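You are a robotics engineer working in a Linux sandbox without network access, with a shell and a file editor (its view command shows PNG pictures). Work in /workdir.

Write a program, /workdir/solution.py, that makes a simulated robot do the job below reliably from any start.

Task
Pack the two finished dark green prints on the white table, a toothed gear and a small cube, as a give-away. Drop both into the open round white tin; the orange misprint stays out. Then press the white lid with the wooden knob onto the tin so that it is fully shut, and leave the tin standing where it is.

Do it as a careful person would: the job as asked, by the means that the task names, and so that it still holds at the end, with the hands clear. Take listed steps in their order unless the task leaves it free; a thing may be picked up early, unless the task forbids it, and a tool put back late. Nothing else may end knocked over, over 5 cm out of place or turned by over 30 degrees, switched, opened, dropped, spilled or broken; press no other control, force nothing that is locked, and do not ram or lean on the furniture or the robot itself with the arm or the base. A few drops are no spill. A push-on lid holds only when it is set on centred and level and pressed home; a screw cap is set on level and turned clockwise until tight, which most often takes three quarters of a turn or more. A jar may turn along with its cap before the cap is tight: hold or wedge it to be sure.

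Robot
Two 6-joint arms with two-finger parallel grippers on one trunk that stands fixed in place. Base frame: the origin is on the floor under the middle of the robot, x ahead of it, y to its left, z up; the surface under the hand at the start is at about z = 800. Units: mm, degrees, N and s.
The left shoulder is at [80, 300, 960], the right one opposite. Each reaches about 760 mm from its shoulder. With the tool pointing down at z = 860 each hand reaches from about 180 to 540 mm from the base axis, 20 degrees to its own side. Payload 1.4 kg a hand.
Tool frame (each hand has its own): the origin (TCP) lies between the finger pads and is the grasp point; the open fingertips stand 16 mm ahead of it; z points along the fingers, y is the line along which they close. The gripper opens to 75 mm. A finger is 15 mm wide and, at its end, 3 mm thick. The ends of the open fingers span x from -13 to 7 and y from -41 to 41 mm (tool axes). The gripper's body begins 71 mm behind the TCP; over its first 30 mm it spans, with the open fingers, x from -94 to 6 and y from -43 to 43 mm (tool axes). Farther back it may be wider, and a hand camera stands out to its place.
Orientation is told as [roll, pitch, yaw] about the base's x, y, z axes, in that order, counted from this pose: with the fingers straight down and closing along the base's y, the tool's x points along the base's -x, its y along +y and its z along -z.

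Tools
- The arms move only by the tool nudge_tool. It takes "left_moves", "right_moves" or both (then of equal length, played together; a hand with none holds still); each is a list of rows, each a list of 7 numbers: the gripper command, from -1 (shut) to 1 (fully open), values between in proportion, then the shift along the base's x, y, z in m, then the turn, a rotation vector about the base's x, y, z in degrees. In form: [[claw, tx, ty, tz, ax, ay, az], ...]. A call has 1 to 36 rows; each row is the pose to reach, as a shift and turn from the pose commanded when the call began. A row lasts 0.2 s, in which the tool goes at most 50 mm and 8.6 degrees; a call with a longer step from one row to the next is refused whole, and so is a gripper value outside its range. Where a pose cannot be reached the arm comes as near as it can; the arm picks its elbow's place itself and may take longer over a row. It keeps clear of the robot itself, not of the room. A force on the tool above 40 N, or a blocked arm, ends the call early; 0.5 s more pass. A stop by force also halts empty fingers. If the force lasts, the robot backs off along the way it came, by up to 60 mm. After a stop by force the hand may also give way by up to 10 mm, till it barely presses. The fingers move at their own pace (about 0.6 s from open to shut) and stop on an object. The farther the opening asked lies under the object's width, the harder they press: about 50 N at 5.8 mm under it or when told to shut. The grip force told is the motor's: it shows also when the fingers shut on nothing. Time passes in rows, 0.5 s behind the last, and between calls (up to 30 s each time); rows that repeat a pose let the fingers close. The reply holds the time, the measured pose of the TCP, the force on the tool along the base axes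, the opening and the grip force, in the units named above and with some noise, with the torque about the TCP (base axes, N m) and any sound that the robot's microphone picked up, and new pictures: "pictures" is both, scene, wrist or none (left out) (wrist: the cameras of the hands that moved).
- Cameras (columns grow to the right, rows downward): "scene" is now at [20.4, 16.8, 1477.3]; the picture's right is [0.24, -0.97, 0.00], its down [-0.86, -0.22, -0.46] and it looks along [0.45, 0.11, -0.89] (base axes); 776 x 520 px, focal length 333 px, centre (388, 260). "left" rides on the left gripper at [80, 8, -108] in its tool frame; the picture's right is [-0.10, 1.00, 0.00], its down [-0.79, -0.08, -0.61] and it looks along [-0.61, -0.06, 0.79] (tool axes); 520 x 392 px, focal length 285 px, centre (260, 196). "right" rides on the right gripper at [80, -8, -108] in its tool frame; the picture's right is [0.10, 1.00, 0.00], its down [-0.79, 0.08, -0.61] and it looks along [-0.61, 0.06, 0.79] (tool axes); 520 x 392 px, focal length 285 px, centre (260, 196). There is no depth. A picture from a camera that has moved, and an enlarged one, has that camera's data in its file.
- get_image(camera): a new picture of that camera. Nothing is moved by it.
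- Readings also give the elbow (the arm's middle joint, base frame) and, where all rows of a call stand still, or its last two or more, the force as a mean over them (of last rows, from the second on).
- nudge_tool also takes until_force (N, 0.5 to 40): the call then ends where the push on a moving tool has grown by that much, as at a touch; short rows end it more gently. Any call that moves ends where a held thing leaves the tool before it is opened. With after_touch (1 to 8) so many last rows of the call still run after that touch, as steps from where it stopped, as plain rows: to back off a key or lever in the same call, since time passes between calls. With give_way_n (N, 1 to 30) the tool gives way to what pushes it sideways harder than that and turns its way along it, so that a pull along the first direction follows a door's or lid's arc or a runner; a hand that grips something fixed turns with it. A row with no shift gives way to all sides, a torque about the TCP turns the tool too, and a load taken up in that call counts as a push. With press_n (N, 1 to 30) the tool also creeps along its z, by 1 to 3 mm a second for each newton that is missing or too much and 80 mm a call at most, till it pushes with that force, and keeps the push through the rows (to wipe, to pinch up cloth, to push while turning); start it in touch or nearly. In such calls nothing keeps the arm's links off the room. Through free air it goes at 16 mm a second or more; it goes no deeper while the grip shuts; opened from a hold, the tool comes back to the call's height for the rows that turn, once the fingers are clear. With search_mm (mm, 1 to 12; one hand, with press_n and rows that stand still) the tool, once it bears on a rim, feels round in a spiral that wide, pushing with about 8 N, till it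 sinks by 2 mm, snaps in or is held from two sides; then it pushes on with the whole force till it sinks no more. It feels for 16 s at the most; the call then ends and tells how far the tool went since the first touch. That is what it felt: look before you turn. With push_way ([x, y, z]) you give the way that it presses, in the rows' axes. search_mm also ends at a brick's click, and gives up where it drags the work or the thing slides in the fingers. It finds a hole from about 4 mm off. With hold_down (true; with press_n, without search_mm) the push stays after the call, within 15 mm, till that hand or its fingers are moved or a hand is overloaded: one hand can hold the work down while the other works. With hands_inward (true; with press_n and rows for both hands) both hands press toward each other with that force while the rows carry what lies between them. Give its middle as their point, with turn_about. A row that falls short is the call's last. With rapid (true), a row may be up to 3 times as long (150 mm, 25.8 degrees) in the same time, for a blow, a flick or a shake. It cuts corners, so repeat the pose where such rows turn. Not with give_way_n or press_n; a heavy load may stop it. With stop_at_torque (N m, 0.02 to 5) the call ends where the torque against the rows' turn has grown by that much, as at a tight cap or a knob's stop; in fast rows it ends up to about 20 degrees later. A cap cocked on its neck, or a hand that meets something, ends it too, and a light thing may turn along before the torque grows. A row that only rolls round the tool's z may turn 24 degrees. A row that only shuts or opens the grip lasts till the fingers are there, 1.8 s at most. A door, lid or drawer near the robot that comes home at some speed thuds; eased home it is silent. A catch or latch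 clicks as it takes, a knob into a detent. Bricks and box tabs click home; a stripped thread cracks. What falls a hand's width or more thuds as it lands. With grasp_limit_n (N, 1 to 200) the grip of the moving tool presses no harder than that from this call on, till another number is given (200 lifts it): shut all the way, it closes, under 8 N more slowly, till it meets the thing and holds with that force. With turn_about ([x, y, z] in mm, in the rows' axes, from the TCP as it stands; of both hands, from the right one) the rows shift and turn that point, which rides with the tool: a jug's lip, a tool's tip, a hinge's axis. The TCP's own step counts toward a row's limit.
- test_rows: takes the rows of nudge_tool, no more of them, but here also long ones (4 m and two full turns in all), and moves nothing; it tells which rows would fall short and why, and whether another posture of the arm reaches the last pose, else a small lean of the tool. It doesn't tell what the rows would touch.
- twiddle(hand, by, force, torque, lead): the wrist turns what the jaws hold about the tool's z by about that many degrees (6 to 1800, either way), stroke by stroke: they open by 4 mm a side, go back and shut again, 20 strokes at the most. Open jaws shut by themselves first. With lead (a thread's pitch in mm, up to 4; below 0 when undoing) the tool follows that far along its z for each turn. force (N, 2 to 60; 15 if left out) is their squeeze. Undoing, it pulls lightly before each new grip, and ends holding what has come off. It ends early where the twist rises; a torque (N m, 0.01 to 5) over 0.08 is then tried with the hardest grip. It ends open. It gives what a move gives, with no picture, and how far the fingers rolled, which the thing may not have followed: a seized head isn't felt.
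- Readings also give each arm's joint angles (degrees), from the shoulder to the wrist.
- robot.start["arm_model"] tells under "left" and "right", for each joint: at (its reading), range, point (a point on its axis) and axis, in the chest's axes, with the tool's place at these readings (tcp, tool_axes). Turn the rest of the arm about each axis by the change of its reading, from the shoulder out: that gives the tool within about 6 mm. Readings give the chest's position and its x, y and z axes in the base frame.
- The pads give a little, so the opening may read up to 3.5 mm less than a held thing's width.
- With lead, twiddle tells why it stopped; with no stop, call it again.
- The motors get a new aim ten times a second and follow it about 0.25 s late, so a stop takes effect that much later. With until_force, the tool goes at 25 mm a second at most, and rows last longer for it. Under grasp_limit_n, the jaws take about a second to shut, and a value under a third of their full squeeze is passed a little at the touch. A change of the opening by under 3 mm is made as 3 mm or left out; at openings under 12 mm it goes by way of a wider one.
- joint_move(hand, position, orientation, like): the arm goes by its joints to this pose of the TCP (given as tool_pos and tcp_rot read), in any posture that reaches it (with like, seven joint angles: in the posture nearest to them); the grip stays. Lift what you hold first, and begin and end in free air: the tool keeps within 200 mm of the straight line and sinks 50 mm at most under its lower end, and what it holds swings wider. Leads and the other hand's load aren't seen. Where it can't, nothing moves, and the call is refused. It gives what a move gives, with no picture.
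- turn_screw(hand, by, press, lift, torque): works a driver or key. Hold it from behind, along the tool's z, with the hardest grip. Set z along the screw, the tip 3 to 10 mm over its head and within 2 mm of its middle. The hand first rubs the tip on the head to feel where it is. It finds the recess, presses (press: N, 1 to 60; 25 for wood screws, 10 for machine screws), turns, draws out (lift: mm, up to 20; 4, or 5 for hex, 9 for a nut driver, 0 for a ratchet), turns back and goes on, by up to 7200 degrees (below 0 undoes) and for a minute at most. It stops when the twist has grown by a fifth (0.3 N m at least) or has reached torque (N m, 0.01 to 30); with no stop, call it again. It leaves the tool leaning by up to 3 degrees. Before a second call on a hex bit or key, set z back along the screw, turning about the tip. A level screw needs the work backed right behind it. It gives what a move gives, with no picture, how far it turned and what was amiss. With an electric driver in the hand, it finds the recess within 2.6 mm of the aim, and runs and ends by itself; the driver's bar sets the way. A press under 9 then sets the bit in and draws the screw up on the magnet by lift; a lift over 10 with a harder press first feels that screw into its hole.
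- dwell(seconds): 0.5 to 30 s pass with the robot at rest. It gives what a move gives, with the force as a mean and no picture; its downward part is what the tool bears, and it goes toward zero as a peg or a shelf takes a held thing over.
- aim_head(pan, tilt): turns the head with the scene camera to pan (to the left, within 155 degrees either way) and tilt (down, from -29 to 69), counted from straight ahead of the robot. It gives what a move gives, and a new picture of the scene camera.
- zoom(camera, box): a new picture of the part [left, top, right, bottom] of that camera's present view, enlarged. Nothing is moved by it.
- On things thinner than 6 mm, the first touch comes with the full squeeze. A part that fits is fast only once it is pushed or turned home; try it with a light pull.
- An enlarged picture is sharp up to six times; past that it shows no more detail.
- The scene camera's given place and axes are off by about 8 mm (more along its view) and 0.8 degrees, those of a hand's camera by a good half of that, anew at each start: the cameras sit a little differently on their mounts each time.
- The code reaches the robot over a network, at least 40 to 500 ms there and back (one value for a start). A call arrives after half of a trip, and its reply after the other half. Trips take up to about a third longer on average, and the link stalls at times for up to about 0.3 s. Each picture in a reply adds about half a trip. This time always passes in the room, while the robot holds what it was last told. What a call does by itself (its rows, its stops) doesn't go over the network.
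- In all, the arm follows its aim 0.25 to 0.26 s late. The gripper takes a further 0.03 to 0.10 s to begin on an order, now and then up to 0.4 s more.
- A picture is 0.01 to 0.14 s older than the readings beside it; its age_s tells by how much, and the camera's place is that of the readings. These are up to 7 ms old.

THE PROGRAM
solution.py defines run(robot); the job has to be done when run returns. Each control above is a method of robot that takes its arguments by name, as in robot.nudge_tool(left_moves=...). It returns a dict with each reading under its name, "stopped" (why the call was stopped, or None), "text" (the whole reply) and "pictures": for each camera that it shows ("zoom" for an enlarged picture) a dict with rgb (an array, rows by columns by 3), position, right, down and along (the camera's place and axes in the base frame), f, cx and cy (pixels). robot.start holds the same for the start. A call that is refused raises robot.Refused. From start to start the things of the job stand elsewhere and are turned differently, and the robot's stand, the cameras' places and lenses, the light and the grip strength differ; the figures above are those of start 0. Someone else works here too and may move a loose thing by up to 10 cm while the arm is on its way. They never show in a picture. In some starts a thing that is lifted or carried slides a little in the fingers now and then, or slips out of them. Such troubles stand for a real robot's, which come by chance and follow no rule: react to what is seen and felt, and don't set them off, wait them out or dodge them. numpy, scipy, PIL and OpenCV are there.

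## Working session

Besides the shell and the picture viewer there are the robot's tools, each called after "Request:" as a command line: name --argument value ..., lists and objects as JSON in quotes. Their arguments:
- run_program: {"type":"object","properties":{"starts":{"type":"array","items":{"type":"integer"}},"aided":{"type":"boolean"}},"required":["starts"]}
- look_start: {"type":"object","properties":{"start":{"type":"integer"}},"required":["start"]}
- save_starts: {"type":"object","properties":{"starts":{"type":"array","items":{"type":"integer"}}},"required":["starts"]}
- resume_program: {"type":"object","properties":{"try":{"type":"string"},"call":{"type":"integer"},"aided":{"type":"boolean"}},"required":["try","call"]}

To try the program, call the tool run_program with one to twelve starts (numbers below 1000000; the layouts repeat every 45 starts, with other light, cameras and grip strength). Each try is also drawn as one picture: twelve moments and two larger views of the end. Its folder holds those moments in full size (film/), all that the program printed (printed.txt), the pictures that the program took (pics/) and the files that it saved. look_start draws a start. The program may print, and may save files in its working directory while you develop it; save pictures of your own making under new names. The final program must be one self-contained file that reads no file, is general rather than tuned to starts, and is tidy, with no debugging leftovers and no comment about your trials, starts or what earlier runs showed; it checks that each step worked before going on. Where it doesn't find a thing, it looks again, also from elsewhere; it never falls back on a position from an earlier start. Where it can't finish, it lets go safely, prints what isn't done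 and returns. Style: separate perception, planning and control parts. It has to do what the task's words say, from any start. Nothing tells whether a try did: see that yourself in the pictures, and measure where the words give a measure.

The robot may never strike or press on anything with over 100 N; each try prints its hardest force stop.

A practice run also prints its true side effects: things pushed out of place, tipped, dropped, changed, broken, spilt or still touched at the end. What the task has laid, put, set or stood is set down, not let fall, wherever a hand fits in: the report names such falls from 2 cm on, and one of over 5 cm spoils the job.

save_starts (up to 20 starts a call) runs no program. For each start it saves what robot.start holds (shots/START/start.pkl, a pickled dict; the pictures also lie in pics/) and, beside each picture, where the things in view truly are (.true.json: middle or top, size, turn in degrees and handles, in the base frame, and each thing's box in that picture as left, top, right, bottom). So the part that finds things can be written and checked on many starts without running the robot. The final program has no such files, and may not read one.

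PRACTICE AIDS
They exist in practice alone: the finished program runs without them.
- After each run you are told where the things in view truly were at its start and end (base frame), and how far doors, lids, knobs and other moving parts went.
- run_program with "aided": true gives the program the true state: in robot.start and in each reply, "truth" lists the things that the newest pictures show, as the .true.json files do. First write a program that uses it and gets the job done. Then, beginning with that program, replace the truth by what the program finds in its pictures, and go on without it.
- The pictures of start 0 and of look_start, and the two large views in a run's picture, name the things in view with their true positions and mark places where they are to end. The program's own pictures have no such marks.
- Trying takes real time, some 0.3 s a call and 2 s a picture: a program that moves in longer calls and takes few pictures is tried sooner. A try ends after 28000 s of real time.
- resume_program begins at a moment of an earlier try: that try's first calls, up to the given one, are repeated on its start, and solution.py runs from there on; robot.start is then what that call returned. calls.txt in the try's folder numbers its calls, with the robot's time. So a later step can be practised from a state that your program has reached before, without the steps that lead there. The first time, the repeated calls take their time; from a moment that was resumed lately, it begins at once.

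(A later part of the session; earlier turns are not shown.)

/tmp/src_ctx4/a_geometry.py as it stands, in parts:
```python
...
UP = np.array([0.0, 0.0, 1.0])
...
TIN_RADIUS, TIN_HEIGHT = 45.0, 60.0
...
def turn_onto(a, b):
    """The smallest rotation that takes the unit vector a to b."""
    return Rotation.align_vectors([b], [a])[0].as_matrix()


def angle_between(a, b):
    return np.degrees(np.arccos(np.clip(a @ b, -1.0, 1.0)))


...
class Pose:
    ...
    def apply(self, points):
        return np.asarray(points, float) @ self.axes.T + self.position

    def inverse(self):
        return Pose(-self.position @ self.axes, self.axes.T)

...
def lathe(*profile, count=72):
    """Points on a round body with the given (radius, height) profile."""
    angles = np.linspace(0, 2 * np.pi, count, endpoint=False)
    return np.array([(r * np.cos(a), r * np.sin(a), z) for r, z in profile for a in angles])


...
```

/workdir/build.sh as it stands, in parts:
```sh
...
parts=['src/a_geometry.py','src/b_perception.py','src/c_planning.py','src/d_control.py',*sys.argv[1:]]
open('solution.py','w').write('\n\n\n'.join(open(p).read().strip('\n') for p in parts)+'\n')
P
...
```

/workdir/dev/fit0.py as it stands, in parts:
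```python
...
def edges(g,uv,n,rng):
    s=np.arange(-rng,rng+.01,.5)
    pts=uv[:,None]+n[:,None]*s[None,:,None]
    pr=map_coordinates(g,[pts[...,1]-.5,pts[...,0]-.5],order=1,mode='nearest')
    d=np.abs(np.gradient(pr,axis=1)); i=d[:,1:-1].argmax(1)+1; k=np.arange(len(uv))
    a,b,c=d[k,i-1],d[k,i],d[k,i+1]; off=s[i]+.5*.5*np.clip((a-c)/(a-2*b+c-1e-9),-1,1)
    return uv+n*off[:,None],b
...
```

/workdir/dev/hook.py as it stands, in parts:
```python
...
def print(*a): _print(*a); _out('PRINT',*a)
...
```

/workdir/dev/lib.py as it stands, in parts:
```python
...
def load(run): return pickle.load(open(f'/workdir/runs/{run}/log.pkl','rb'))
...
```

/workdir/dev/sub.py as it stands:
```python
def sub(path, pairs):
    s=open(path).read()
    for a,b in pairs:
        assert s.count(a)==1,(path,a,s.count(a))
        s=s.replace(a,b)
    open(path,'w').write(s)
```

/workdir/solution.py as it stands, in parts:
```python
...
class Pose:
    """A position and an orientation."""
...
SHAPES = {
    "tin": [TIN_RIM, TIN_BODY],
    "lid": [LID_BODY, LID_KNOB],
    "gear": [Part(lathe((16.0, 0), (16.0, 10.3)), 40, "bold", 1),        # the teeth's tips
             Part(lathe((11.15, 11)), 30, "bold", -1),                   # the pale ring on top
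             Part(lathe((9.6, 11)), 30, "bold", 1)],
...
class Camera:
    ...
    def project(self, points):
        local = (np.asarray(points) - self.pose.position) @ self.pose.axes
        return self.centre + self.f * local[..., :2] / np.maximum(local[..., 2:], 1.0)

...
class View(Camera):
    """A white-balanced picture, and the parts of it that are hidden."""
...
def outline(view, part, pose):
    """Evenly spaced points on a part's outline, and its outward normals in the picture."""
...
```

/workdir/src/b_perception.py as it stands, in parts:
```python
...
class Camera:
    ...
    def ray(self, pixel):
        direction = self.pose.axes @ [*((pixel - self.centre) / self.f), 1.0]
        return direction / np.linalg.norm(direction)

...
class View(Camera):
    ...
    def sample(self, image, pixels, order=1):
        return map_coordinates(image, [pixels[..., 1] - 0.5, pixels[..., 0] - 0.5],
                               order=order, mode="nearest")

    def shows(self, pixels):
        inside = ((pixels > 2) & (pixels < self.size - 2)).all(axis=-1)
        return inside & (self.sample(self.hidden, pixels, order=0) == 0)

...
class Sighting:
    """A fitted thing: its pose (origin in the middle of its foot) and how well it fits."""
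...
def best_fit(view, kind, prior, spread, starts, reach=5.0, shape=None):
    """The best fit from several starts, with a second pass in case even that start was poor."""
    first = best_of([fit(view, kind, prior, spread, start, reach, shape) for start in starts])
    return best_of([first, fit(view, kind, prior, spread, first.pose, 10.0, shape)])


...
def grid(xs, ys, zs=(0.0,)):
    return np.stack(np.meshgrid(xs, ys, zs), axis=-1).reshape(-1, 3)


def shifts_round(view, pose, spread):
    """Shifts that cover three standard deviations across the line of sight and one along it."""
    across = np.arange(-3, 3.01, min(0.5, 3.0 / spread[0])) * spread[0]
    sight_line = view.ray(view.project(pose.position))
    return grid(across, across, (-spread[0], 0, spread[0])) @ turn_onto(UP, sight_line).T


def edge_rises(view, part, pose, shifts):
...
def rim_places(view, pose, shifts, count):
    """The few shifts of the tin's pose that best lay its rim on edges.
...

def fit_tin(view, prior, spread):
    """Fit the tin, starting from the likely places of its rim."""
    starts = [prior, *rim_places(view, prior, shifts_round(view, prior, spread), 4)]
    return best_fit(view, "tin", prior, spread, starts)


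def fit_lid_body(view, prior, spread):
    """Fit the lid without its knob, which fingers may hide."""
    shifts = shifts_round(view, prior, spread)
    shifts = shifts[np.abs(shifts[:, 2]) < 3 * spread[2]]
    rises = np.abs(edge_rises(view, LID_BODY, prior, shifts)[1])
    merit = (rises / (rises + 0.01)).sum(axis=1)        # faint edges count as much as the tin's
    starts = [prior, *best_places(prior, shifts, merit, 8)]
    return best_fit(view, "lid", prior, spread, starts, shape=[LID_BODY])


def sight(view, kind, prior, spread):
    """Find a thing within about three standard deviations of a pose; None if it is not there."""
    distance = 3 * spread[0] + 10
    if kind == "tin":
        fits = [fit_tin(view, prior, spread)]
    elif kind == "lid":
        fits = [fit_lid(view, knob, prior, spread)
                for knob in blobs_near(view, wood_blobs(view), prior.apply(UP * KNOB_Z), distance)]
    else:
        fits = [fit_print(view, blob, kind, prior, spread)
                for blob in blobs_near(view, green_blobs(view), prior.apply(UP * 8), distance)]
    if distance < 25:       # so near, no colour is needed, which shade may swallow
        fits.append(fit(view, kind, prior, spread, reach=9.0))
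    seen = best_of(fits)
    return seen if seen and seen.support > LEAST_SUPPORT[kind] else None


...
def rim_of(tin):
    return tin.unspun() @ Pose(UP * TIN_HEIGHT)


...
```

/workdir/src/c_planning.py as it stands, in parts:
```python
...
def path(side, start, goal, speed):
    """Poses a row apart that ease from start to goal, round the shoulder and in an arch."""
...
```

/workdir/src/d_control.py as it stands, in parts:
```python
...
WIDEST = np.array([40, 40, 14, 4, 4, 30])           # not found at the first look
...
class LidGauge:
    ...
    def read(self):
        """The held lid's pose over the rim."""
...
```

View /workdir/pics/showfit.png

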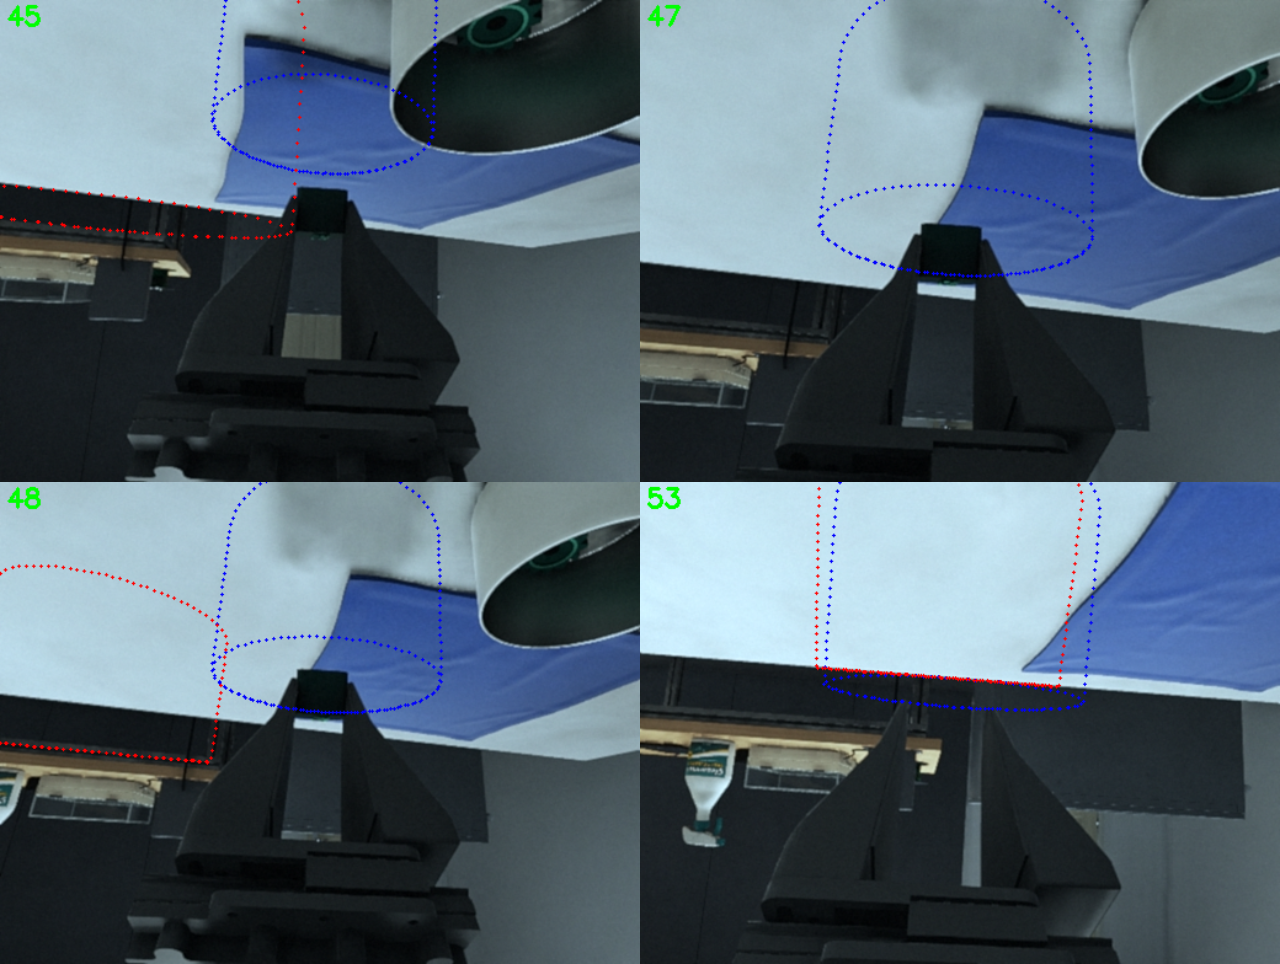

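```bash
cd /workdir && cat > dev/sightstat.py <<'EOF'
import pickle,glob,sys
import numpy as np
from collections import defaultdict
np.set_printoptions(suppress=True,precision=1,linewidth=200)
R=defaultdict(list)
for d in sorted(glob.glob('runs/01[5-9]*')+glob.glob('runs/02*')):
    try: L=pickle.load(open(d+'/log.pkl','rb'))
    except Exception: continue
    n=0
    for e in L:
        if e['type']=='call': n+=1
        if e['type']=='sight' and e['seen'] and '_' not in e['kind']:
            p,a,sup,vis=e['seen']
            R[e['kind'],tuple(e['spread'][:3])].append((p[2]-e['prior'][0][2],p[2]-800,np.degrees(np.arccos(min(1,a[2,2]))),np.hypot(*(p-e['prior'][0])[:2]),sup,vis,d[5:],n))
for k,v in sorted(R.items()):
    A=np.array([r[:6] for r in v])
    print(k[0],np.array(k[1]),len(v))
    for i,name in enumerate(['dz','z','tilt','dxy','sup','vis']):
        s=np.sort(A[:,i]); print('   ',name,np.round(s[:4],2).tolist(),np.round(np.median(s),2),np.round(s[-4:],2).tolist())
EOF
python3 dev/sightstat.py; cat dev/lib.py | head -40
```

```text
cube [4 4 4] 139
    dz [-5.38, -4.71, -1.78, -1.02] 1.72 [4.19, 4.2, 4.5, 4.51]
    z [-9.29, -9.24, -9.0, -8.71] 2.25 [11.52, 12.31, 14.48, 15.59]
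    tilt [0.38, 0.39, 0.54, 0.56] 2.41 [5.49, 6.19, 6.4, 7.9]
    dxy [0.11, 0.22, 0.25, 0.26] 2.9 [7.55, 7.69, 8.69, 9.51]
    sup [0.64, 0.65, 0.65, 0.8] 0.94 [0.96, 0.96, 0.96, 0.96]
    vis [1.0, 1.0, 1.0, 1.0] 1.0 [1.0, 1.0, 1.0, 1.0]
cube [16 16  8] 25
    dz [-10.97, -10.8, -6.3, -5.64] -1.7 [4.06, 6.25, 6.74, 8.82]
    z [-10.97, -10.8, -6.3, -5.64] -1.7 [4.06, 6.25, 6.74, 8.82]
    tilt [0.54, 0.57, 0.62, 0.7] 1.4 [2.45, 2.67, 2.85, 4.74]
    dxy [2.86, 3.05, 3.98, 4.61] 19.48 [24.62, 28.31, 31.27, 36.25]
    sup [0.82, 0.83, 0.86, 0.86] 0.92 [0.95, 0.95, 0.95, 0.95]
    vis [1.0, 1.0, 1.0, 1.0] 1.0 [1.0, 1.0, 1.0, 1.0]
cube [20 20  9] 80
    dz [-12.02, -11.54, -11.4, -9.15] 0.42 [9.0, 9.68, 10.38, 13.52]
    z [-12.02, -11.54, -11.4, -9.15] 0.42 [9.0, 9.68, 10.38, 13.52]
    tilt [0.12, 0.3, 0.47, 0.62] 2.06 [4.51, 4.55, 4.75, 4.91]
    dxy [2.04, 4.52, 4.65, 5.39] 15.87 [34.91, 35.1, 37.51, 45.5]
    sup [0.73, 0.75, 0.82, 0.83] 0.93 [0.95, 0.95, 0.96, 0.97]
    vis [0.8, 0.85, 1.0, 1.0] 1.0 [1.0, 1.0, 1.0, 1.0]
cube [40 40 14] 2
    dz [-6.95, -0.59] -3.77 [-6.95, -0.59]
    z [-6.95, -0.59] -3.77 [-6.95, -0.59]
    tilt [0.6, 1.77] 1.19 [0.6, 1.77]
    dxy [71.0, 85.04] 78.02 [71.0, 85.04]
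    sup [0.92, 0.95] 0.94 [0.92, 0.95]
    vis [1.0, 1.0] 1.0 [1.0, 1.0]
gear [4 4 4] 119
    dz [-3.61, -1.94, -1.91, -1.91] -0.17 [1.88, 1.88, 1.88, 2.75]
    z [-5.2, -4.32, -3.83, -3.83] 3.74 [13.99, 14.14, 14.46, 15.03]
    tilt [0.18, 0.37, 0.39, 0.44] 2.28 [6.61, 6.68, 6.7, 6.79]
    dxy [0.2, 0.25, 0.35, 0.46] 2.71 [5.8, 5.94, 5.97, 6.38]
    sup [0.72, 0.72, 0.73, 0.73] 0.76 [0.82, 0.82, 0.83, 0.83]
    vis [1.0, 1.0, 1.0, 1.0] 1.0 [1.0, 1.0, 1.0, 1.0]
gear [16 16  8] 29
    dz [-3.38, -3.37, -2.12, 0.41] 3.83 [7.19, 7.49, 9.34, 10.7]
    z [-3.38, -3.37, -2.12, 0.41] 3.83 [7.19, 7.49, 9.34, 10.7]
    tilt [0.59, 0.66, 0.75, 1.06] 1.72 [3.3, 3.5, 4.39, 6.04]
    dxy [3.19, 5.16, 6.85, 7.4] 14.69 [28.66, 28.86, 35.75, 55.85]
    sup [0.62, 0.7, 0.72, 0.72] 0.75 [0.78, 0.78, 0.79, 0.79]
    vis [0.47, 0.76, 1.0, 1.0] 1.0 [1.0, 1.0, 1.0, 1.0]
gear [20 20  9] 79
    dz [-7.07, -4.52, -4.01, -3.65] 3.8 [12.08, 12.1, 12.57, 14.44]
    z [-7.07, -4.52, -4.01, -3.65] 3.8 [12.08, 12.1, 12.57, 14.44]
    tilt [0.14, 0.21, 0.25, 0.29] 2.27 [6.01, 6.22, 6.24, 6.24]
    dxy [0.2, 0.62, 1.78, 1.95] 12.71 [30.33, 31.8, 34.57, 34.71]
    sup [0.67, 0.67, 0.67, 0.67] 0.77 [0.81, 0.81, 0.81, 0.81]
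    vis [0.84, 1.0, 1.0, 1.0] 1.0 [1.0, 1.0, 1.0, 1.0]
lid [4 4 4] 127
    dz [-1.81, -1.42, -1.27, -1.1] 0.25 [4.64, 6.37, 6.49, 8.49]
    z [-10.82, -10.55, -10.0, -7.74] 0.61 [24.33, 47.14, 52.58, 53.68]
    tilt [0.48, 0.57, 0.66, 0.66] 2.74 [6.61, 47.54, 47.63, 54.33]
    dxy [0.14, 0.27, 0.28, 0.42] 2.31 [6.96, 7.13, 7.5, 10.79]
    sup [0.58, 0.59, 0.6, 0.6] 0.72 [0.79, 0.8, 0.8, 0.81]
    vis [0.76, 0.77, 0.77, 0.81] 0.99 [1.0, 1.0, 1.0, 1.0]
lid [16 16  8] 27
    dz [-31.5, -27.01, -10.61, -8.27] -0.72 [4.65, 6.63, 7.79, 9.26]
    z [-10.61, -8.27, -6.18, -4.34] 0.17 [9.26, 24.08, 24.62, 53.89]
    tilt [0.7, 0.76, 0.78, 0.89] 2.64 [4.64, 5.46, 25.13, 42.09]
    dxy [5.02, 6.31, 8.91, 9.27] 16.76 [26.0, 26.65, 26.85, 27.51]
    sup [0.4, 0.5, 0.53, 0.56] 0.64 [0.73, 0.73, 0.74, 0.81]
    vis [0.39, 0.45, 0.59, 0.6] 0.7 [0.86, 0.91, 0.93, 0.98]
lid [20 20  9] 80
    dz [-19.06, -17.31, -13.51, -12.23] 0.04 [7.03, 7.16, 11.44, 20.98]
    z [-17.31, -13.51, -12.23, -11.98] 0.19 [20.98, 46.47, 46.7, 52.39]
    tilt [0.72, 0.75, 0.84, 0.89] 2.39 [6.08, 6.59, 54.26, 54.46]
    dxy [0.9, 1.53, 1.87, 3.14] 14.1 [29.01, 29.91, 30.05, 40.34]
    sup [0.48, 0.48, 0.49, 0.5] 0.64 [0.81, 0.81, 0.82, 0.82]
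    vis [0.36, 0.37, 0.49, 0.51] 0.69 [1.0, 1.0, 1.0, 1.0]
lid [40 40 14] 1
    dz [-5.97] -5.97 [-5.97]
    z [-5.97] -5.97 [-5.97]
    tilt [3.94] 3.94 [3.94]
    dxy [73.68] 73.68 [73.68]
    sup [0.76] 0.76 [0.76]
    vis [0.35] 0.35 [0.35]
tin [4 4 4] 213
    dz [-7.36, -3.33, -2.36, -0.31] 1.04 [3.77, 3.83, 4.02, 4.3]
    z [-7.63, -7.11, -6.5, -6.47] 2.48 [14.18, 14.74, 27.31, 81.68]
    tilt [0.49, 0.49, 0.58, 0.61] 2.08 [6.29, 6.3, 8.64, 16.38]
    dxy [0.03, 0.03, 0.09, 0.1] 0.98 [6.06, 6.68, 6.84, 6.92]
    sup [0.67, 0.69, 0.7, 0.7] 0.78 [0.85, 0.85, 0.87, 0.88]
    vis [0.62, 0.63, 0.64, 0.64] 0.72 [0.86, 0.91, 0.91, 0.94]
tin [16 16  8] 41
    dz [-8.73, -8.15, -5.79, -5.01] -1.62 [1.47, 1.69, 1.75, 1.83]
    z [-7.98, -7.5, -6.15, -6.15] 1.47 [4.19, 4.89, 5.07, 5.18]
    tilt [0.22, 0.44, 0.59, 0.63] 1.86 [3.41, 3.85, 4.08, 5.64]
    dxy [0.4, 0.87, 1.11, 1.16] 5.29 [20.87, 43.86, 49.77, 55.29]
    sup [0.72, 0.72, 0.73, 0.74] 0.79 [0.84, 0.84, 0.87, 0.9]
    vis [0.43, 0.61, 0.65, 0.66] 0.71 [0.77, 0.78, 0.81, 0.81]
tin [20 20  9] 149
    dz [-9.06, -9.05, -9.03, -8.65] -2.21 [7.17, 13.46, 15.04, 48.55]
    z [-10.44, -8.39, -8.22, -7.72] 1.66 [12.36, 12.72, 30.63, 56.76]
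    tilt [0.38, 0.58, 0.65, 0.67] 2.2 [5.91, 6.21, 6.58, 6.61]
    dxy [0.08, 0.73, 0.77, 0.8] 6.13 [27.85, 71.33, 74.3, 84.27]
    sup [0.56, 0.56, 0.72, 0.72] 0.8 [0.87, 0.87, 0.88, 0.88]
    vis [0.22, 0.57, 0.61, 0.61] 0.72 [0.82, 0.82, 0.83, 0.83]
tin [24 24 24] 196
    dz [-41.86, -36.63, -33.72, -28.72] -2.89 [23.33, 23.51, 23.59, 61.51]
    z [-33.72, -33.72, -28.49, -27.54] -2.92 [20.14, 20.25, 20.41, 60.68]
    tilt [0.02, 0.27, 0.3, 0.31] 1.87 [7.11, 7.4, 7.49, 8.82]
    dxy [0.83, 0.91, 0.92, 1.03] 12.6 [49.07, 73.97, 88.27, 89.28]
    sup [0.56, 0.59, 0.67, 0.67] 0.84 [0.88, 0.88, 0.88, 0.89]
    vis [0.89, 0.9, 0.92, 0.94] 1.0 [1.0, 1.0, 1.0, 1.0]
tin [40 40 14] 4
    dz [-3.23, 0.67, 32.28, 46.77] 16.47 [-3.23, 0.67, 32.28, 46.77]
    z [-1.15, 5.38, 47.08, 89.04] 26.23 [-1.15, 5.38, 47.08, 89.04]
    tilt [1.39, 5.27, 7.75, 17.71] 6.51 [1.39, 5.27, 7.75, 17.71]
    dxy [88.71, 93.49, 98.13, 142.09] 95.81 [88.71, 93.49, 98.13, 142.09]
    sup [0.65, 0.66, 0.85, 0.87] 0.75 [0.65, 0.66, 0.85, 0.87]
    vis [0.39, 0.64, 0.78, 0.82] 0.71 [0.39, 0.64, 0.78, 0.82]
import sys,json,pickle,glob,os,time
exec(open('/workdir/src/a_geometry.py').read()+open('/workdir/src/b_perception.py').read())
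np.set_printoptions(suppress=True,precision=2,linewidth=170)
def toolpose(r,h): return Pose(r[h+'_tool_pos'],Rotation.from_euler('xyz',r[h+'_tcp_rot'],degrees=True).as_matrix()@TOOL_DOWN)
def draw(pic,view,shape,pose,im=None,k=2,col=(255,0,0)):
    if im is None:
        im=cv2.resize(pic['rgb'],None,fx=k,fy=k,interpolation=cv2.INTER_CUBIC)
        hid=cv2.resize(view.hidden,None,fx=k,fy=k,interpolation=cv2.INTER_NEAREST)>0
        im[hid,2]=np.minimum(im[hid,2].astype(int)+50,255)
    for part in shape:
        P,n=outline(view,part,pose)
        for u in view.project(P): cv2.circle(im,tuple(int(x) for x in np.clip(u*k,-9999,9999)),1,col,-1)
    return im
def tune(cases,make,theta,sig,rounds=4,reach=4.0,first=None):
    """cases: [view, prior, spread, pose]"""
    theta=np.array(theta,float); th0=theta.copy(); sig=np.array(sig,float)
    for it in range(rounds):
        H=np.diag(1/sig**2); g=-(theta-th0)/sig**2; sups=[]
        shape=make(theta)
        for c in cases:
            view,prior,spread,pose=c[:4]; spread=np.array(spread,float)
            s=fit(view,'x',prior,spread,pose,reach=(first if first and it==0 else reach),shape=shape); c[3]=pose=s.pose; sups.append(s.support)
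            if s.support<0.25: continue
            sc=view.scale(pose.position); tol=max(.8,.35*sc)*1.5
            mv,off,w=edge_constraints(view,shape,pose,int(max(3,2*sc)))
            m=w*np.exp(-.5*(off/tol)**2); k=m.argmax(1); r=off[np.arange(len(k)),k]; m=m.max(1)/tol**2
            B=[]
            for j in range(len(theta)):
                t=theta.copy(); t[j]+=.02; col=[]
                for a,b in zip(shape,make(t)):
                    P,n=outline(view,a,pose); uv=view.project(P); ok=view.shows(uv)
                    col.append(((view.project(outline(view,b,pose)[0])-uv)*n).sum(1)[ok]/.02)
                B.append(np.concatenate(col))
            B=np.clip(np.array(B).T,-50*sc,50*sc); A=mv*spread; dr=prior.step_to(pose)/spread
            Haa=A.T@(A*m[:,None])+np.eye(6); Hab=A.T@(B*m[:,None]); ga=A.T@(m*r)-dr
            K=np.linalg.solve(Haa,Hab); H+=B.T@(B*m[:,None])-Hab.T@K; g+=B.T@(m*r)-K.T@ga
        theta+=np.linalg.solve(H,g)
        print(it,theta,'+-',np.sqrt(np.diag(np.linalg.inv(H))),'sup',np.percentile(sups,[0,10,50,90]))
    return theta
NAMES={'gear':'printed gear','cube':'test block','tin':'gift tin','lid':'lid'}
```

```bash
cd /workdir && cat >> dev/sightstat.py <<'EOF'
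print()
for k,v in sorted(R.items()):
    if k[0]!='tin': continue
    for r in v:
        if abs(r[1])>(16 if k[1][2]!=24 else 35) or r[2]>7 or r[4]<0.66 or r[3]>45 or r[5]<0.55: print(np.array(k[1]),np.round(r[:6],2).tolist(),r[6:])
EOF
python3 dev/sightstat.py | sed -n '/^$/,$p'
```

```text
[4 4 4] [-3.33, 27.31, 8.64, 6.92, 0.76, 0.73] ('018_start34', 48)
[4 4 4] [-7.36, 81.68, 16.38, 6.06, 0.7, 0.81] ('024_start3', 53)
[16 16  8] [-3.23, -2.96, 1.0, 55.29, 0.8, 0.78] ('015_start12', 19)
[16 16  8] [0.61, -2.13, 1.49, 43.86, 0.9, 0.43] ('016_start23', 39)
[16 16  8] [-8.73, 2.56, 2.83, 49.77, 0.78, 0.72] ('016_start29', 25)
[20 20  9] [-1.23, 7.22, 2.45, 74.3, 0.84, 0.63] ('018_start11', 58)
[20 20  9] [15.04, 30.63, 4.47, 27.54, 0.56, 0.7] ('018_start34', 46)
[20 20  9] [48.55, 56.76, 3.79, 71.33, 0.56, 0.57] ('024_start3', 45)
[20 20  9] [-3.97, -2.34, 1.37, 84.27, 0.83, 0.22] ('024_start30', 53)
[24 24 24] [-3.69, 0.49, 3.66, 89.28, 0.68, 1.0] ('015_start19', 77)
[24 24 24] [11.64, 11.64, 2.47, 12.51, 0.56, 1.0] ('016_start21', 105)
[24 24 24] [-2.67, 0.44, 0.35, 49.07, 0.81, 1.0] ('018_start13', 73)
[24 24 24] [11.64, 5.81, 7.4, 23.5, 0.88, 1.0] ('018_start24', 81)
[24 24 24] [61.51, 60.68, 8.82, 34.92, 0.82, 1.0] ('018_start34', 70)
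[24 24 24] [-4.18, -9.34, 1.13, 73.97, 0.81, 1.0] ('018_start9', 83)
[24 24 24] [13.0, 5.74, 7.49, 23.21, 0.85, 1.0] ('021_start3039', 72)
[24 24 24] [-28.72, -28.49, 7.11, 7.01, 0.85, 1.0] ('021_start3043', 70)
[24 24 24] [8.69, 5.74, 5.19, 88.27, 0.59, 1.0] ('022_start44', 70)
[40 40 14] [46.77, 47.08, 17.71, 142.09, 0.66, 0.64] ('023_start1', 34)
[40 40 14] [-3.23, 5.38, 5.27, 88.71, 0.85, 0.39] ('023_start5', 56)
[40 40 14] [0.67, -1.15, 1.39, 98.13, 0.87, 0.82] ('023_start7', 29)
[40 40 14] [32.28, 89.04, 7.75, 93.49, 0.65, 0.78] ('024_start3', 48)
```

```bash
cd /workdir && cat > dev/showfit.py <<'EOF'
import sys,pickle,cv2,numpy as np
import importlib.util
spec=importlib.util.spec_from_file_location('s','solution.py'); S=importlib.util.module_from_spec(spec); spec.loader.exec_module(S)
ims=[]
for a in sys.argv[1:]:
  run,ns=a.split(':'); want=[int(x) for x in ns.split(',')]
  L=pickle.load(open('runs/'+run+'/log.pkl','rb')); n=0
  for e in L:
    if e['type']=='call':
        n+=1; pic=e['reply']['pictures'].get('zoom')
    if e['type']=='sight' and n in want:
        p=dict(pic); p['rgb']=cv2.imdecode(pic['rgb'],1)
        v=S.View(p); v.pose=S.Pose(*e['cam'])
        im=cv2.cvtColor(p['rgb'],cv2.COLOR_RGB2BGR)
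        for pose,col in ((e['prior'],(255,0,0)),(e['seen'] and e['seen'][:2],(0,0,255))):
            if pose:
                for part in S.SHAPES[e['kind'].split('_')[0]]:
                    for q in v.project(S.outline(v,part,S.Pose(*pose))[0]): cv2.circle(im,tuple(q.astype(int)),1,col,-1)
        cv2.putText(im,run+' '+str(n),(5,20),0,0.6,(0,255,0),2)
        ims.append(cv2.resize(im,(480,362)))
while len(ims)%3: ims.append(ims[0]*0)
cv2.imwrite('pics/showfit.png',np.vstack([np.hstack(ims[i:i+3]) for i in range(0,len(ims),3)]))
EOF
python3 dev/showfit.py 018_start34:46,48,70 023_start1:34 022_start44:70 016_start21:105 015_start19:77 024_start30:53 023_start5:56; head -1 runs/018_start34/out.txt runs/023_start1/out.txt runs/022_start44/out.txt
```

```text
==> runs/018_start34/out.txt <==
FAULTS []

==> runs/023_start1/out.txt <==
FAULTS [('besidetin', 'gear', (95, -10))]

==> runs/022_start44/out.txt <==
FAULTS [('moved', 'tin', (-60, 60), 2)]
```

View /workdir/pics/showfit.png

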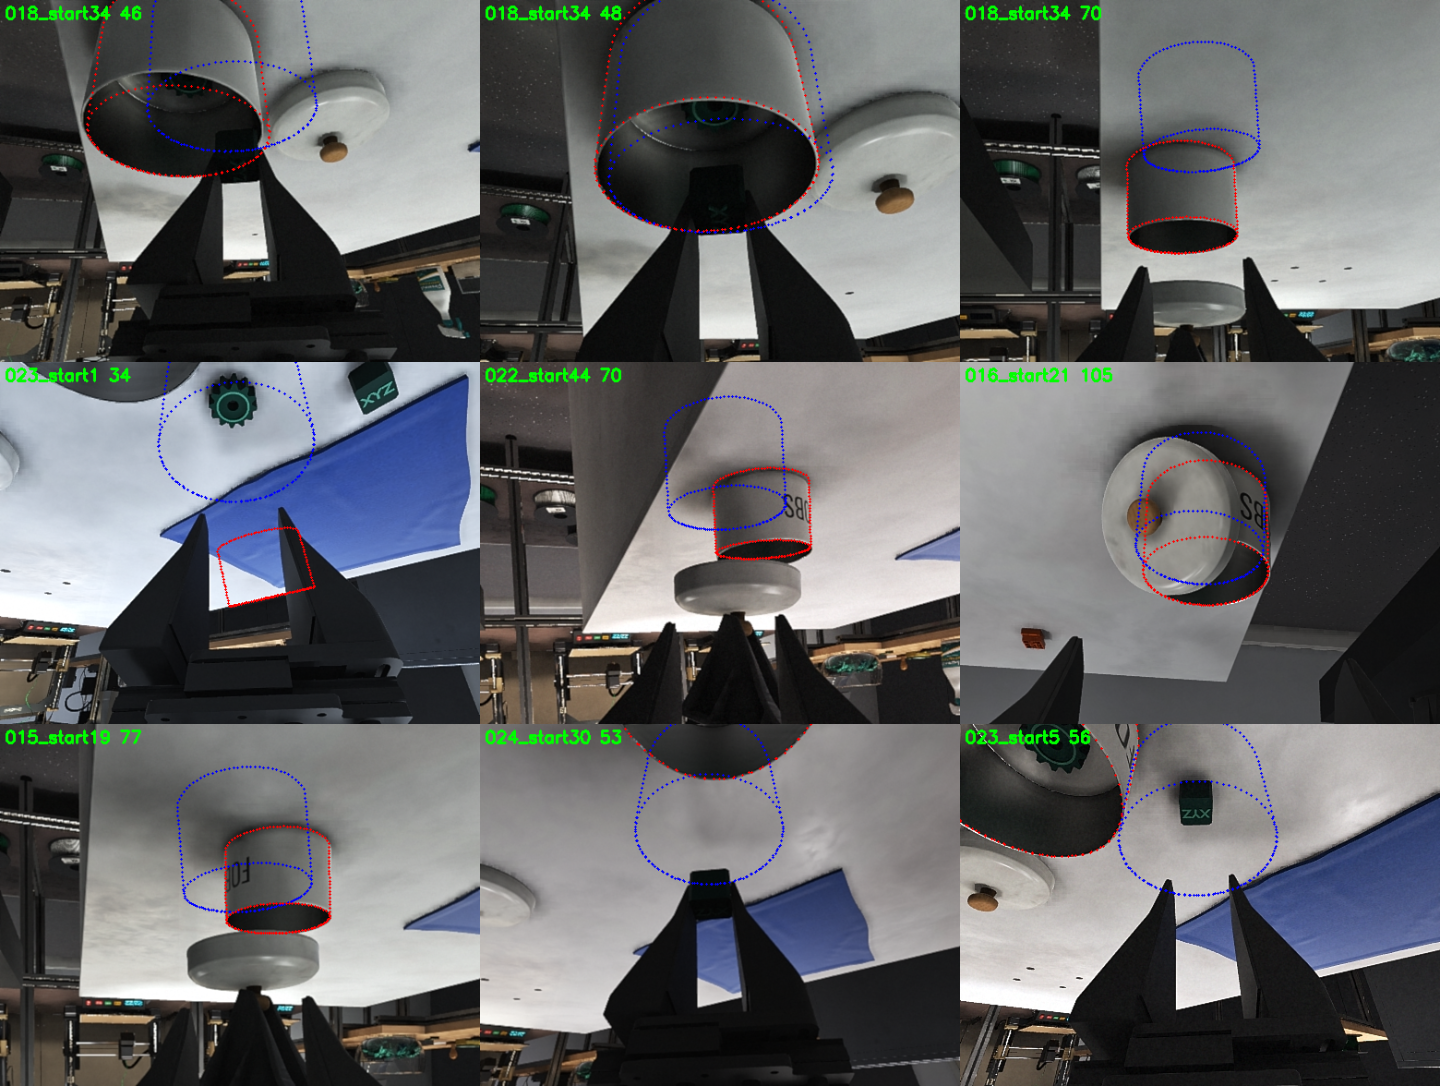

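```bash
cd /workdir && nproc && cat > dev/t_fp.py <<'EOF'
import sys; sys.path.insert(0,'dev')
from lib import *
from multiprocessing import Pool
cv2.setNumThreads(1)
ROUGH=np.array([20,20,9,3,3,30]); WIDEST=np.array([40,40,14,4,4,30])
def elev(view,pose):
    eye=rim_of(pose).inverse().apply(view.pose.position); return np.degrees(np.arcsin(eye[2]/np.linalg.norm(eye)))
def work(d):
    try: L=pickle.load(open(d+'/log.pkl','rb'))
    except Exception: return []
    n=0; out=[]
    for e in L:
        if e['type']=='call':
            n+=1; pic=e['reply']['pictures'].get('zoom'); T=e['truth']
        if e['type']=='sight' and '_' not in e['kind'] and 'gift tin' in T:
            p=dict(pic); p['rgb']=cv2.imdecode(pic['rgb'],1)
            v=View(p); v.pose=Pose(*e['cam']); v.hidden=cv2.imdecode(e['hidden'],0)
            true=np.array([*T['gift tin']['centre'][:2],800])
            if e['kind']=='tin':
                s=sight(v,'tin',Pose(*e['prior']),np.array(e['spread'])) if 'redo' in sys.argv else e['seen'] and Sighting('tin',Pose(*e['seen'][:2]),*e['seen'][2:])
                old=e['seen'] and np.linalg.norm(e['seen'][0]-s.pose.position) if s else -1
                out.append(('own',d[5:],n,e['spread'][2],s and (s.support,s.visible,elev(v,s.pose),s.pose.position[2]-e['prior'][0][2],angle_between(s.pose.axis,UP),np.linalg.norm(s.pose.position-true)),old,e['seen'] is not None))
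            elif e['spread'][0]>10:
                for sp in (ROUGH,WIDEST):
                    s=sight(v,'tin',Pose((*e['prior'][0][:2],800)),sp)
                    out.append(('else',d[5:],n,sp[2],s and (s.support,s.visible,elev(v,s.pose),s.pose.position[2]-800,angle_between(s.pose.axis,UP),np.linalg.norm(s.pose.position-true)),0,0))
    return out
if __name__=='__main__':
    D=sorted(glob.glob('runs/01[89]*')+glob.glob('runs/02*'))
    R=sum(Pool().map(work,D,1),[]); pickle.dump(R,open('/tmp/fp.pkl','wb'))
    own=[r for r in R if r[0]=='own' and r[4]]
    print('own',len(own),'lost',[r[1:3] for r in R if r[0]=='own' and not r[4] and r[6]],'changed',[(r[1:3],r[5] and round(r[5],1)) for r in own if r[5] is None or r[5]>2.5])
    for r in sorted(own,key=lambda r:r[4][2])[:10]: print(r[1:4],np.array(r[4]))
    E=[r for r in R if r[0]=='else']; F=[r for r in E if r[4] and r[4][5]>45]
    print('else',len(E),'found',sum(bool(r[4]) for r in E),'false',len(F))
    for r in sorted(F,key=lambda r:-r[4][2])[:40]: print(r[1:4],np.array(r[4]))
EOF
export OMP_NUM_THREADS=1 OPENBLAS_NUM_THREADS=1; time python3 dev/t_fp.py
```

```text
2
own 425 lost [] changed []
('024_start3', 48, np.int64(14)) [  0.65   0.78   0.01  32.28   7.75 228.26]
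('024_start3', 53, np.int64(4)) [  0.7    0.81   0.01  -7.36  16.38 230.8 ]
('023_start1', 34, np.int64(14)) [  0.66   0.64   0.02  46.77  17.71 237.85]
('024_start3', 45, np.int64(9)) [  0.56   0.57   5.02  48.55   3.79 130.43]
('020_start3029', 54, np.int64(4)) [ 0.78  0.66 10.22  1.82  2.83 16.72]
('022_start44', 70, np.int64(24)) [ 0.59  1.   10.44  8.69  5.19  8.15]
('018_start14', 59, np.int64(4)) [ 0.82  0.63 11.32  2.01  2.94 16.8 ]
('020_start3029', 52, np.int64(9)) [ 0.87  0.75 15.03  7.17  2.86 15.82]
('018_start14', 57, np.int64(9)) [ 0.83  0.64 15.47  6.43  2.73 15.25]
('022_start2', 89, np.int64(24)) [ 0.67  1.   15.52  9.2   1.8  12.22]
else 494 found 176 false 112
('022_start44', 61, np.int64(9)) [  0.59   0.7   61.25 -34.8    4.64 181.91]
('021_start3073', 62, np.int64(9)) [  0.6    0.78  59.74 -27.47  10.32 297.06]
('022_start42', 60, np.int64(9)) [  0.57   0.76  58.88 -30.05   3.9  157.  ]
('019_start3015', 63, np.int64(9)) [  0.6    0.58  56.25 -31.99   3.44 164.31]
('020_start3034', 57, np.int64(9)) [  0.58   0.86  55.67 -29.86   3.41 152.52]
('019_start3020', 60, np.int64(9)) [  0.75   0.81  55.2  -32.74   1.33 174.82]
('018_start6', 58, np.int64(9)) [  0.76   0.82  54.75 -32.96   0.07 141.9 ]
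('020_start3028', 75, np.int64(9)) [  0.74   0.63  54.26 -30.59   1.48 294.12]
('021_start3044', 60, np.int64(9)) [  0.65   0.8   54.18 -28.62   4.58 157.04]
('019_start3021', 61, np.int64(9)) [  0.67   0.61  53.77 -33.83   0.5  140.11]
('022_start37', 54, np.int64(9)) [  0.82   0.51  53.75 -32.04   2.66 194.16]
('020_start3027', 61, np.int64(9)) [  0.68   0.84  53.39 -33.64   0.9  231.69]
('019_start3019', 61, np.int64(14)) [  0.71   0.81  53.27 -28.63   4.24 173.44]
('019_start3019', 61, np.int64(9)) [  0.72   0.81  53.22 -28.57   4.2  173.39]
('023_start12', 71, np.int64(9)) [  0.73   0.64  52.54 -34.52   0.58 229.59]
('022_start36', 59, np.int64(9)) [  0.55   0.63  51.16 -30.58   4.57 311.22]
('024_start8', 74, np.int64(9)) [  0.59   0.78  47.41 -28.48   4.43 177.34]
('024_start24', 76, np.int64(9)) [  0.56   0.77  47.39 -14.96   7.78 317.86]
('018_start43', 12, np.int64(14)) [ 0.59  0.89 15.86  4.53  5.43 47.51]
('021_start3038', 35, np.int64(14)) [ 0.63  0.49 14.52 14.38  4.66 64.84]
('022_start37', 33, np.int64(14)) [  0.58   0.51  12.36  64.16  11.37 260.81]
('023_start19', 37, np.int64(14)) [  0.61   0.43   9.39  58.45   5.49 219.27]
('023_start1', 67, np.int64(14)) [  0.59   0.37   9.19  70.56   8.72 155.72]
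('019_start3021', 61, np.int64(14)) [  0.64   0.94   4.31  62.23  11.27 253.46]
('020_start3033', 59, np.int64(14)) [  0.69   0.78   4.15  60.76  14.69 218.92]
('019_start3022', 34, np.int64(14)) [  0.77   0.49   3.57  51.7   13.98 240.18]
('024_start13', 50, np.int64(14)) [  0.61   1.     3.2   32.07   1.97 376.91]
('018_start14', 13, np.int64(14)) [  0.59   1.     1.03  22.58  15.99 235.62]
('024_start14', 40, np.int64(9)) [  0.6    0.74   0.16  39.65  10.7  207.5 ]
('019_start3023', 36, np.int64(9)) [  0.57   0.89   0.07  20.12  16.24 272.74]
('024_start3', 60, np.int64(14)) [  0.65   0.94   0.05  15.89  12.93 204.18]
('023_start16', 50, np.int64(9)) [  0.57   0.68   0.05  53.96   7.   143.99]
('022_start37', 54, np.int64(14)) [  0.74   1.     0.04  59.51  13.31 247.38]
('023_start12', 71, np.int64(14)) [  0.78   0.71   0.03  67.13  15.26 307.18]
('019_start3021', 36, np.int64(14)) [  0.67   0.6    0.03  55.44   9.44 213.07]
('021_start3040', 60, np.int64(14)) [  0.78   0.8    0.03  46.33  15.6  231.52]
('018_start13', 64, np.int64(14)) [  0.74   1.     0.02  53.48  11.19 357.9 ]
('024_start8', 74, np.int64(14)) [  0.73   1.     0.02  69.78  11.26 128.76]
('021_start3037', 60, np.int64(14)) [  0.76   0.67   0.02  74.84  17.42 244.9 ]
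('018_start34', 12, np.int64(14)) [  0.7    0.8    0.02  48.84  14.28 387.4 ]
real	1m28.276s
user	2m48.299s
sys	0m4.308s
```

```bash
cd /workdir && python3 - <<'EOF'
s=open('dev/t_fp.py').read()
s=s.replace("def work(d):","""def feats(view,pose):
    toward=(view.pose.position-pose.position)[:2]
    def med(P):
        px=view.project(pose.apply(P)); ok=view.shows(px)
        return np.median(view.sample(view.colour.mean(axis=2),px[ok])) if ok.sum()>2 else np.nan
    ring=lambda r,z,sign:(lambda P:P[sign*((P@pose.axes.T)[:,:2]@toward)>0])(lathe((r,z)))
    return med(ring(36,60,-1)),med(ring(45,50,1)),med(ring(52,60,-1))
def work(d):""")
s=s.replace("np.linalg.norm(s.pose.position-true))","np.linalg.norm(s.pose.position-true),*feats(v,s.pose))")
s+="""
    A=np.array([r[4] for r in own if r[4][5]<100]+[r[4] for r in E if r[4] and r[4][5]<45])
    print('true mouth',np.sort(A[~np.isnan(A[:,6]),6])[[0,-20,-5,-4,-3,-2,-1]],'nan',np.isnan(A[:,6:]).sum(0))
    q=A[:,6]/A[:,7]; print('true ratio',np.sort(q[~np.isnan(q)])[[0,-20,-5,-4,-3,-2,-1]])
    q=A[:,6]/A[:,8]; print('true ratio2',np.sort(q[~np.isnan(q)])[[0,-20,-5,-4,-3,-2,-1]])
"""
s=s.replace("[:40]","[:26]")
open('dev/t_fp.py','w').write(s)
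EOF
export OMP_NUM_THREADS=1 OPENBLAS_NUM_THREADS=1; python3 dev/t_fp.py
```

```text
own 425 lost [] changed []
('024_start3', 48, np.int64(14)) [  0.65   0.78   0.01  32.28   7.75 228.26   0.16   0.11   0.16]
('024_start3', 53, np.int64(4)) [  0.7    0.81   0.01  -7.36  16.38 230.8    0.44   1.     0.43]
('023_start1', 34, np.int64(14)) [  0.66   0.64   0.02  46.77  17.71 237.85   0.46   1.13   0.47]
('024_start3', 45, np.int64(9)) [  0.56   0.57   5.02  48.55   3.79 130.43   0.13   1.05   0.2 ]
('020_start3029', 54, np.int64(4)) [ 0.78  0.66 10.22  1.82  2.83 16.72  0.16  0.62  1.22]
('022_start44', 70, np.int64(24)) [ 0.59  1.   10.44  8.69  5.19  8.15  0.12  0.54  0.34]
('018_start14', 59, np.int64(4)) [ 0.82  0.63 11.32  2.01  2.94 16.8   0.2   0.62  1.15]
('020_start3029', 52, np.int64(9)) [ 0.87  0.75 15.03  7.17  2.86 15.82  0.13  0.64  1.24]
('018_start14', 57, np.int64(9)) [ 0.83  0.64 15.47  6.43  2.73 15.25  0.21  0.66  1.27]
('022_start2', 89, np.int64(24)) [ 0.67  1.   15.52  9.2   1.8  12.22  0.52  0.69  0.75]
else 494 found 176 false 112
('022_start44', 61, np.int64(9)) [  0.59   0.7   61.25 -34.8    4.64 181.91   0.76   0.41   0.93]
('021_start3073', 62, np.int64(9)) [  0.6    0.78  59.74 -27.47  10.32 297.06   0.81   0.43   0.97]
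('022_start42', 60, np.int64(9)) [  0.57   0.76  58.88 -30.05   3.9  157.     0.71   0.51   0.89]
('019_start3015', 63, np.int64(9)) [  0.6    0.58  56.25 -31.99   3.44 164.31   0.7    0.42   0.92]
('020_start3034', 57, np.int64(9)) [  0.58   0.86  55.67 -29.86   3.41 152.52   0.71   0.45   0.87]
('019_start3020', 60, np.int64(9)) [  0.75   0.81  55.2  -32.74   1.33 174.82   0.58   0.39   0.73]
('018_start6', 58, np.int64(9)) [  0.76   0.82  54.75 -32.96   0.07 141.9    0.69   0.43   0.86]
('020_start3028', 75, np.int64(9)) [  0.74   0.63  54.26 -30.59   1.48 294.12   0.66   0.49   0.94]
('021_start3044', 60, np.int64(9)) [  0.65   0.8   54.18 -28.62   4.58 157.04   0.7    0.5    0.96]
('019_start3021', 61, np.int64(9)) [  0.67   0.61  53.77 -33.83   0.5  140.11   0.65   0.49   0.93]
('022_start37', 54, np.int64(9)) [  0.82   0.51  53.75 -32.04   2.66 194.16   0.61   0.58   0.91]
('020_start3027', 61, np.int64(9)) [  0.68   0.84  53.39 -33.64   0.9  231.69   0.68   0.4    0.92]
('019_start3019', 61, np.int64(14)) [  0.71   0.81  53.27 -28.63   4.24 173.44   0.7    0.46   0.96]
('019_start3019', 61, np.int64(9)) [  0.72   0.81  53.22 -28.57   4.2  173.39   0.7    0.46   0.96]
('023_start12', 71, np.int64(9)) [  0.73   0.64  52.54 -34.52   0.58 229.59   0.63   0.43   0.94]
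('022_start36', 59, np.int64(9)) [  0.55   0.63  51.16 -30.58   4.57 311.22   0.84   0.49   0.95]
('024_start8', 74, np.int64(9)) [  0.59   0.78  47.41 -28.48   4.43 177.34   0.92   0.39   0.96]
('024_start24', 76, np.int64(9)) [  0.56   0.77  47.39 -14.96   7.78 317.86   0.9    0.56   0.92]
('018_start43', 12, np.int64(14)) [ 0.59  0.89 15.86  4.53  5.43 47.51  0.22  0.69  0.76]
('021_start3038', 35, np.int64(14)) [ 0.63  0.49 14.52 14.38  4.66 64.84  0.13  0.66  0.82]
('022_start37', 33, np.int64(14)) [  0.58   0.51  12.36  64.16  11.37 260.81   0.21   1.01   0.49]
('023_start19', 37, np.int64(14)) [  0.61   0.43   9.39  58.45   5.49 219.27   0.12   1.2    0.29]
('023_start1', 67, np.int64(14)) [  0.59   0.37   9.19  70.56   8.72 155.72   0.12   1.19   0.27]
('019_start3021', 61, np.int64(14)) [  0.64   0.94   4.31  62.23  11.27 253.46   0.9    0.66   0.5 ]
('020_start3033', 59, np.int64(14)) [  0.69   0.78   4.15  60.76  14.69 218.92   1.02   0.62   0.44]
('019_start3022', 34, np.int64(14)) [  0.77   0.49   3.57  51.7   13.98 240.18   0.94   0.74   0.28]
true mouth [0.07 0.27 0.34 0.52 0.67 0.77 0.77] nan [0 1 0]
true ratio [0.12 0.62 0.78 0.81 1.04 1.7  1.72]
true ratio2 [0.08 0.3  0.39 0.7  0.73 0.79 0.79]
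```

```bash
cd /workdir && cp -r src /tmp/src_before_gate && python3 - <<'EOF'
import sys; sys.path.insert(0,'dev')
from sub import sub
sub('src/b_perception.py',[
('''    """Shifts that cover three standard deviations across the line of sight and one along it."""
    across = np.arange(-3, 3.01, min(0.5, 3.0 / spread[0])) * spread[0]
    sight_line = view.ray(view.project(pose.position))
    return grid(across, across, (-spread[0], 0, spread[0])) @ turn_onto(UP, sight_line).T
''','''    """Shifts that cover three standard deviations across the line of sight and one along it."""
    across = np.arange(-3, 3.01, min(0.5, 3.0 / spread[0])) * spread[0]
    sight_line = view.ray(view.project(pose.position))
    shifts = grid(across, across, (-spread[0], 0, spread[0])) @ turn_onto(UP, sight_line).T
    return shifts[np.abs(shifts[:, 2]) < 3 * spread[2]]
'''),
('''    shifts = shifts[np.abs(shifts[:, 2]) < 3 * spread[2]]
    rises''','''    rises'''),
('''def fit_tin(view, prior, spread):
    """Fit the tin, starting from the likely places of its rim."""
    starts = [prior, *rim_places(view, prior, shifts_round(view, prior, spread), 4)]
    return best_fit(view, "tin", prior, spread, starts)
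''','''def shows_mouth(view, tin):
    """Whether the view looks down into a dark opening, which tells the tin from other edges."""
    to_eye = -view.ray(view.project(rim_of(tin).position))
    mouth = view.project(tin.apply(lathe((0.8 * TIN_RADIUS, TIN_HEIGHT))))
    shown = view.shows(mouth)
    dark = view.sample(view.colour.mean(axis=2), mouth) < 0.45
    return angle_between(to_eye, tin.axis) < 83 and (dark & shown).sum() > 0.2 * shown.sum()


def tin_fits(view, prior, spread):
    """Fits of the open tin, starting from the likely places of its rim."""
    starts = [prior, *rim_places(view, prior, shifts_round(view, prior, spread), 4)]
    fits = [best_fit(view, "tin", prior, spread, [start]) for start in starts]
    return [seen for seen in fits if shows_mouth(view, seen.pose)
            and abs(seen.pose.position[2] - prior.position[2]) < 3.5 * spread[2]]
'''),
('''        fits = [fit_tin(view, prior, spread)]
''','''        fits = tin_fits(view, prior, spread)
'''),
('''    if distance < 25:       # so near, no colour is needed, which shade may swallow
''','''    if kind != "tin" and distance < 25:     # so near, no colour is needed, which shade may swallow
'''),
])
EOF
awk 'length>100' src/*.py; export OMP_NUM_THREADS=1 OPENBLAS_NUM_THREADS=1; time python3 dev/t_fp.py redo
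```

```text
own 422 lost [('023_start1', 34), ('024_start3', 48), ('024_start3', 53)] changed [(('018_start34', 46), np.float64(5.9)), (('020_start3032', 42), np.float64(2.6)), (('020_start3033', 22), np.float64(3.0)), (('021_start3047', 24), np.float64(2.9)), (('023_start1', 79), np.float64(2.5)), (('024_start3', 45), np.float64(129.9))]
('020_start3029', 54, np.int64(4)) [ 0.8   0.67 10.41  1.7   3.03 17.27  0.17  0.62  1.21]
('022_start44', 70, np.int64(24)) [ 0.59  1.   10.44  8.69  5.19  8.15  0.12  0.54  0.34]
('018_start14', 59, np.int64(4)) [ 0.82  0.63 11.3   2.01  2.92 16.78  0.2   0.61  1.13]
('020_start3029', 52, np.int64(9)) [ 0.87  0.75 15.03  7.17  2.86 15.82  0.13  0.64  1.24]
('018_start14', 57, np.int64(9)) [ 0.83  0.64 15.47  6.43  2.73 15.25  0.21  0.66  1.27]
('022_start2', 89, np.int64(24)) [ 0.67  1.   15.52  9.2   1.8  12.22  0.52  0.69  0.75]
('020_start3031', 74, np.int64(24)) [ 0.81  1.   16.7   6.59  2.24  7.99  0.14  0.59  1.03]
('018_start9', 83, np.int64(24)) [ 0.81  1.   17.14 -4.24  1.07 17.41  0.11  0.44  1.13]
('021_start3041', 73, np.int64(24)) [ 0.85  1.   17.66  0.14  1.18  9.53  0.1   0.39  1.06]
('021_start3039', 72, np.int64(24)) [ 0.85  1.   17.86 13.    7.49 19.08  0.13  0.54  1.09]
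else 494 found 75 false 2
('021_start3073', 62, np.int64(9)) [  0.6    0.77  60.62 -27.82  11.26 297.84   0.82   0.43   0.97]
('018_start43', 12, np.int64(14)) [ 0.59  0.89 15.86  4.53  5.43 47.51  0.22  0.69  0.76]
true mouth [0.07 0.27 0.3  0.34 0.52 0.67 0.67] nan [0 1 0]
true ratio [0.12 0.61 0.76 0.78 0.81 1.04 1.06]
true ratio2 [0.08 0.3  0.35 0.38 0.7  0.73 0.74]
real	3m20.746s
user	6m29.650s
sys	0m3.632s
```

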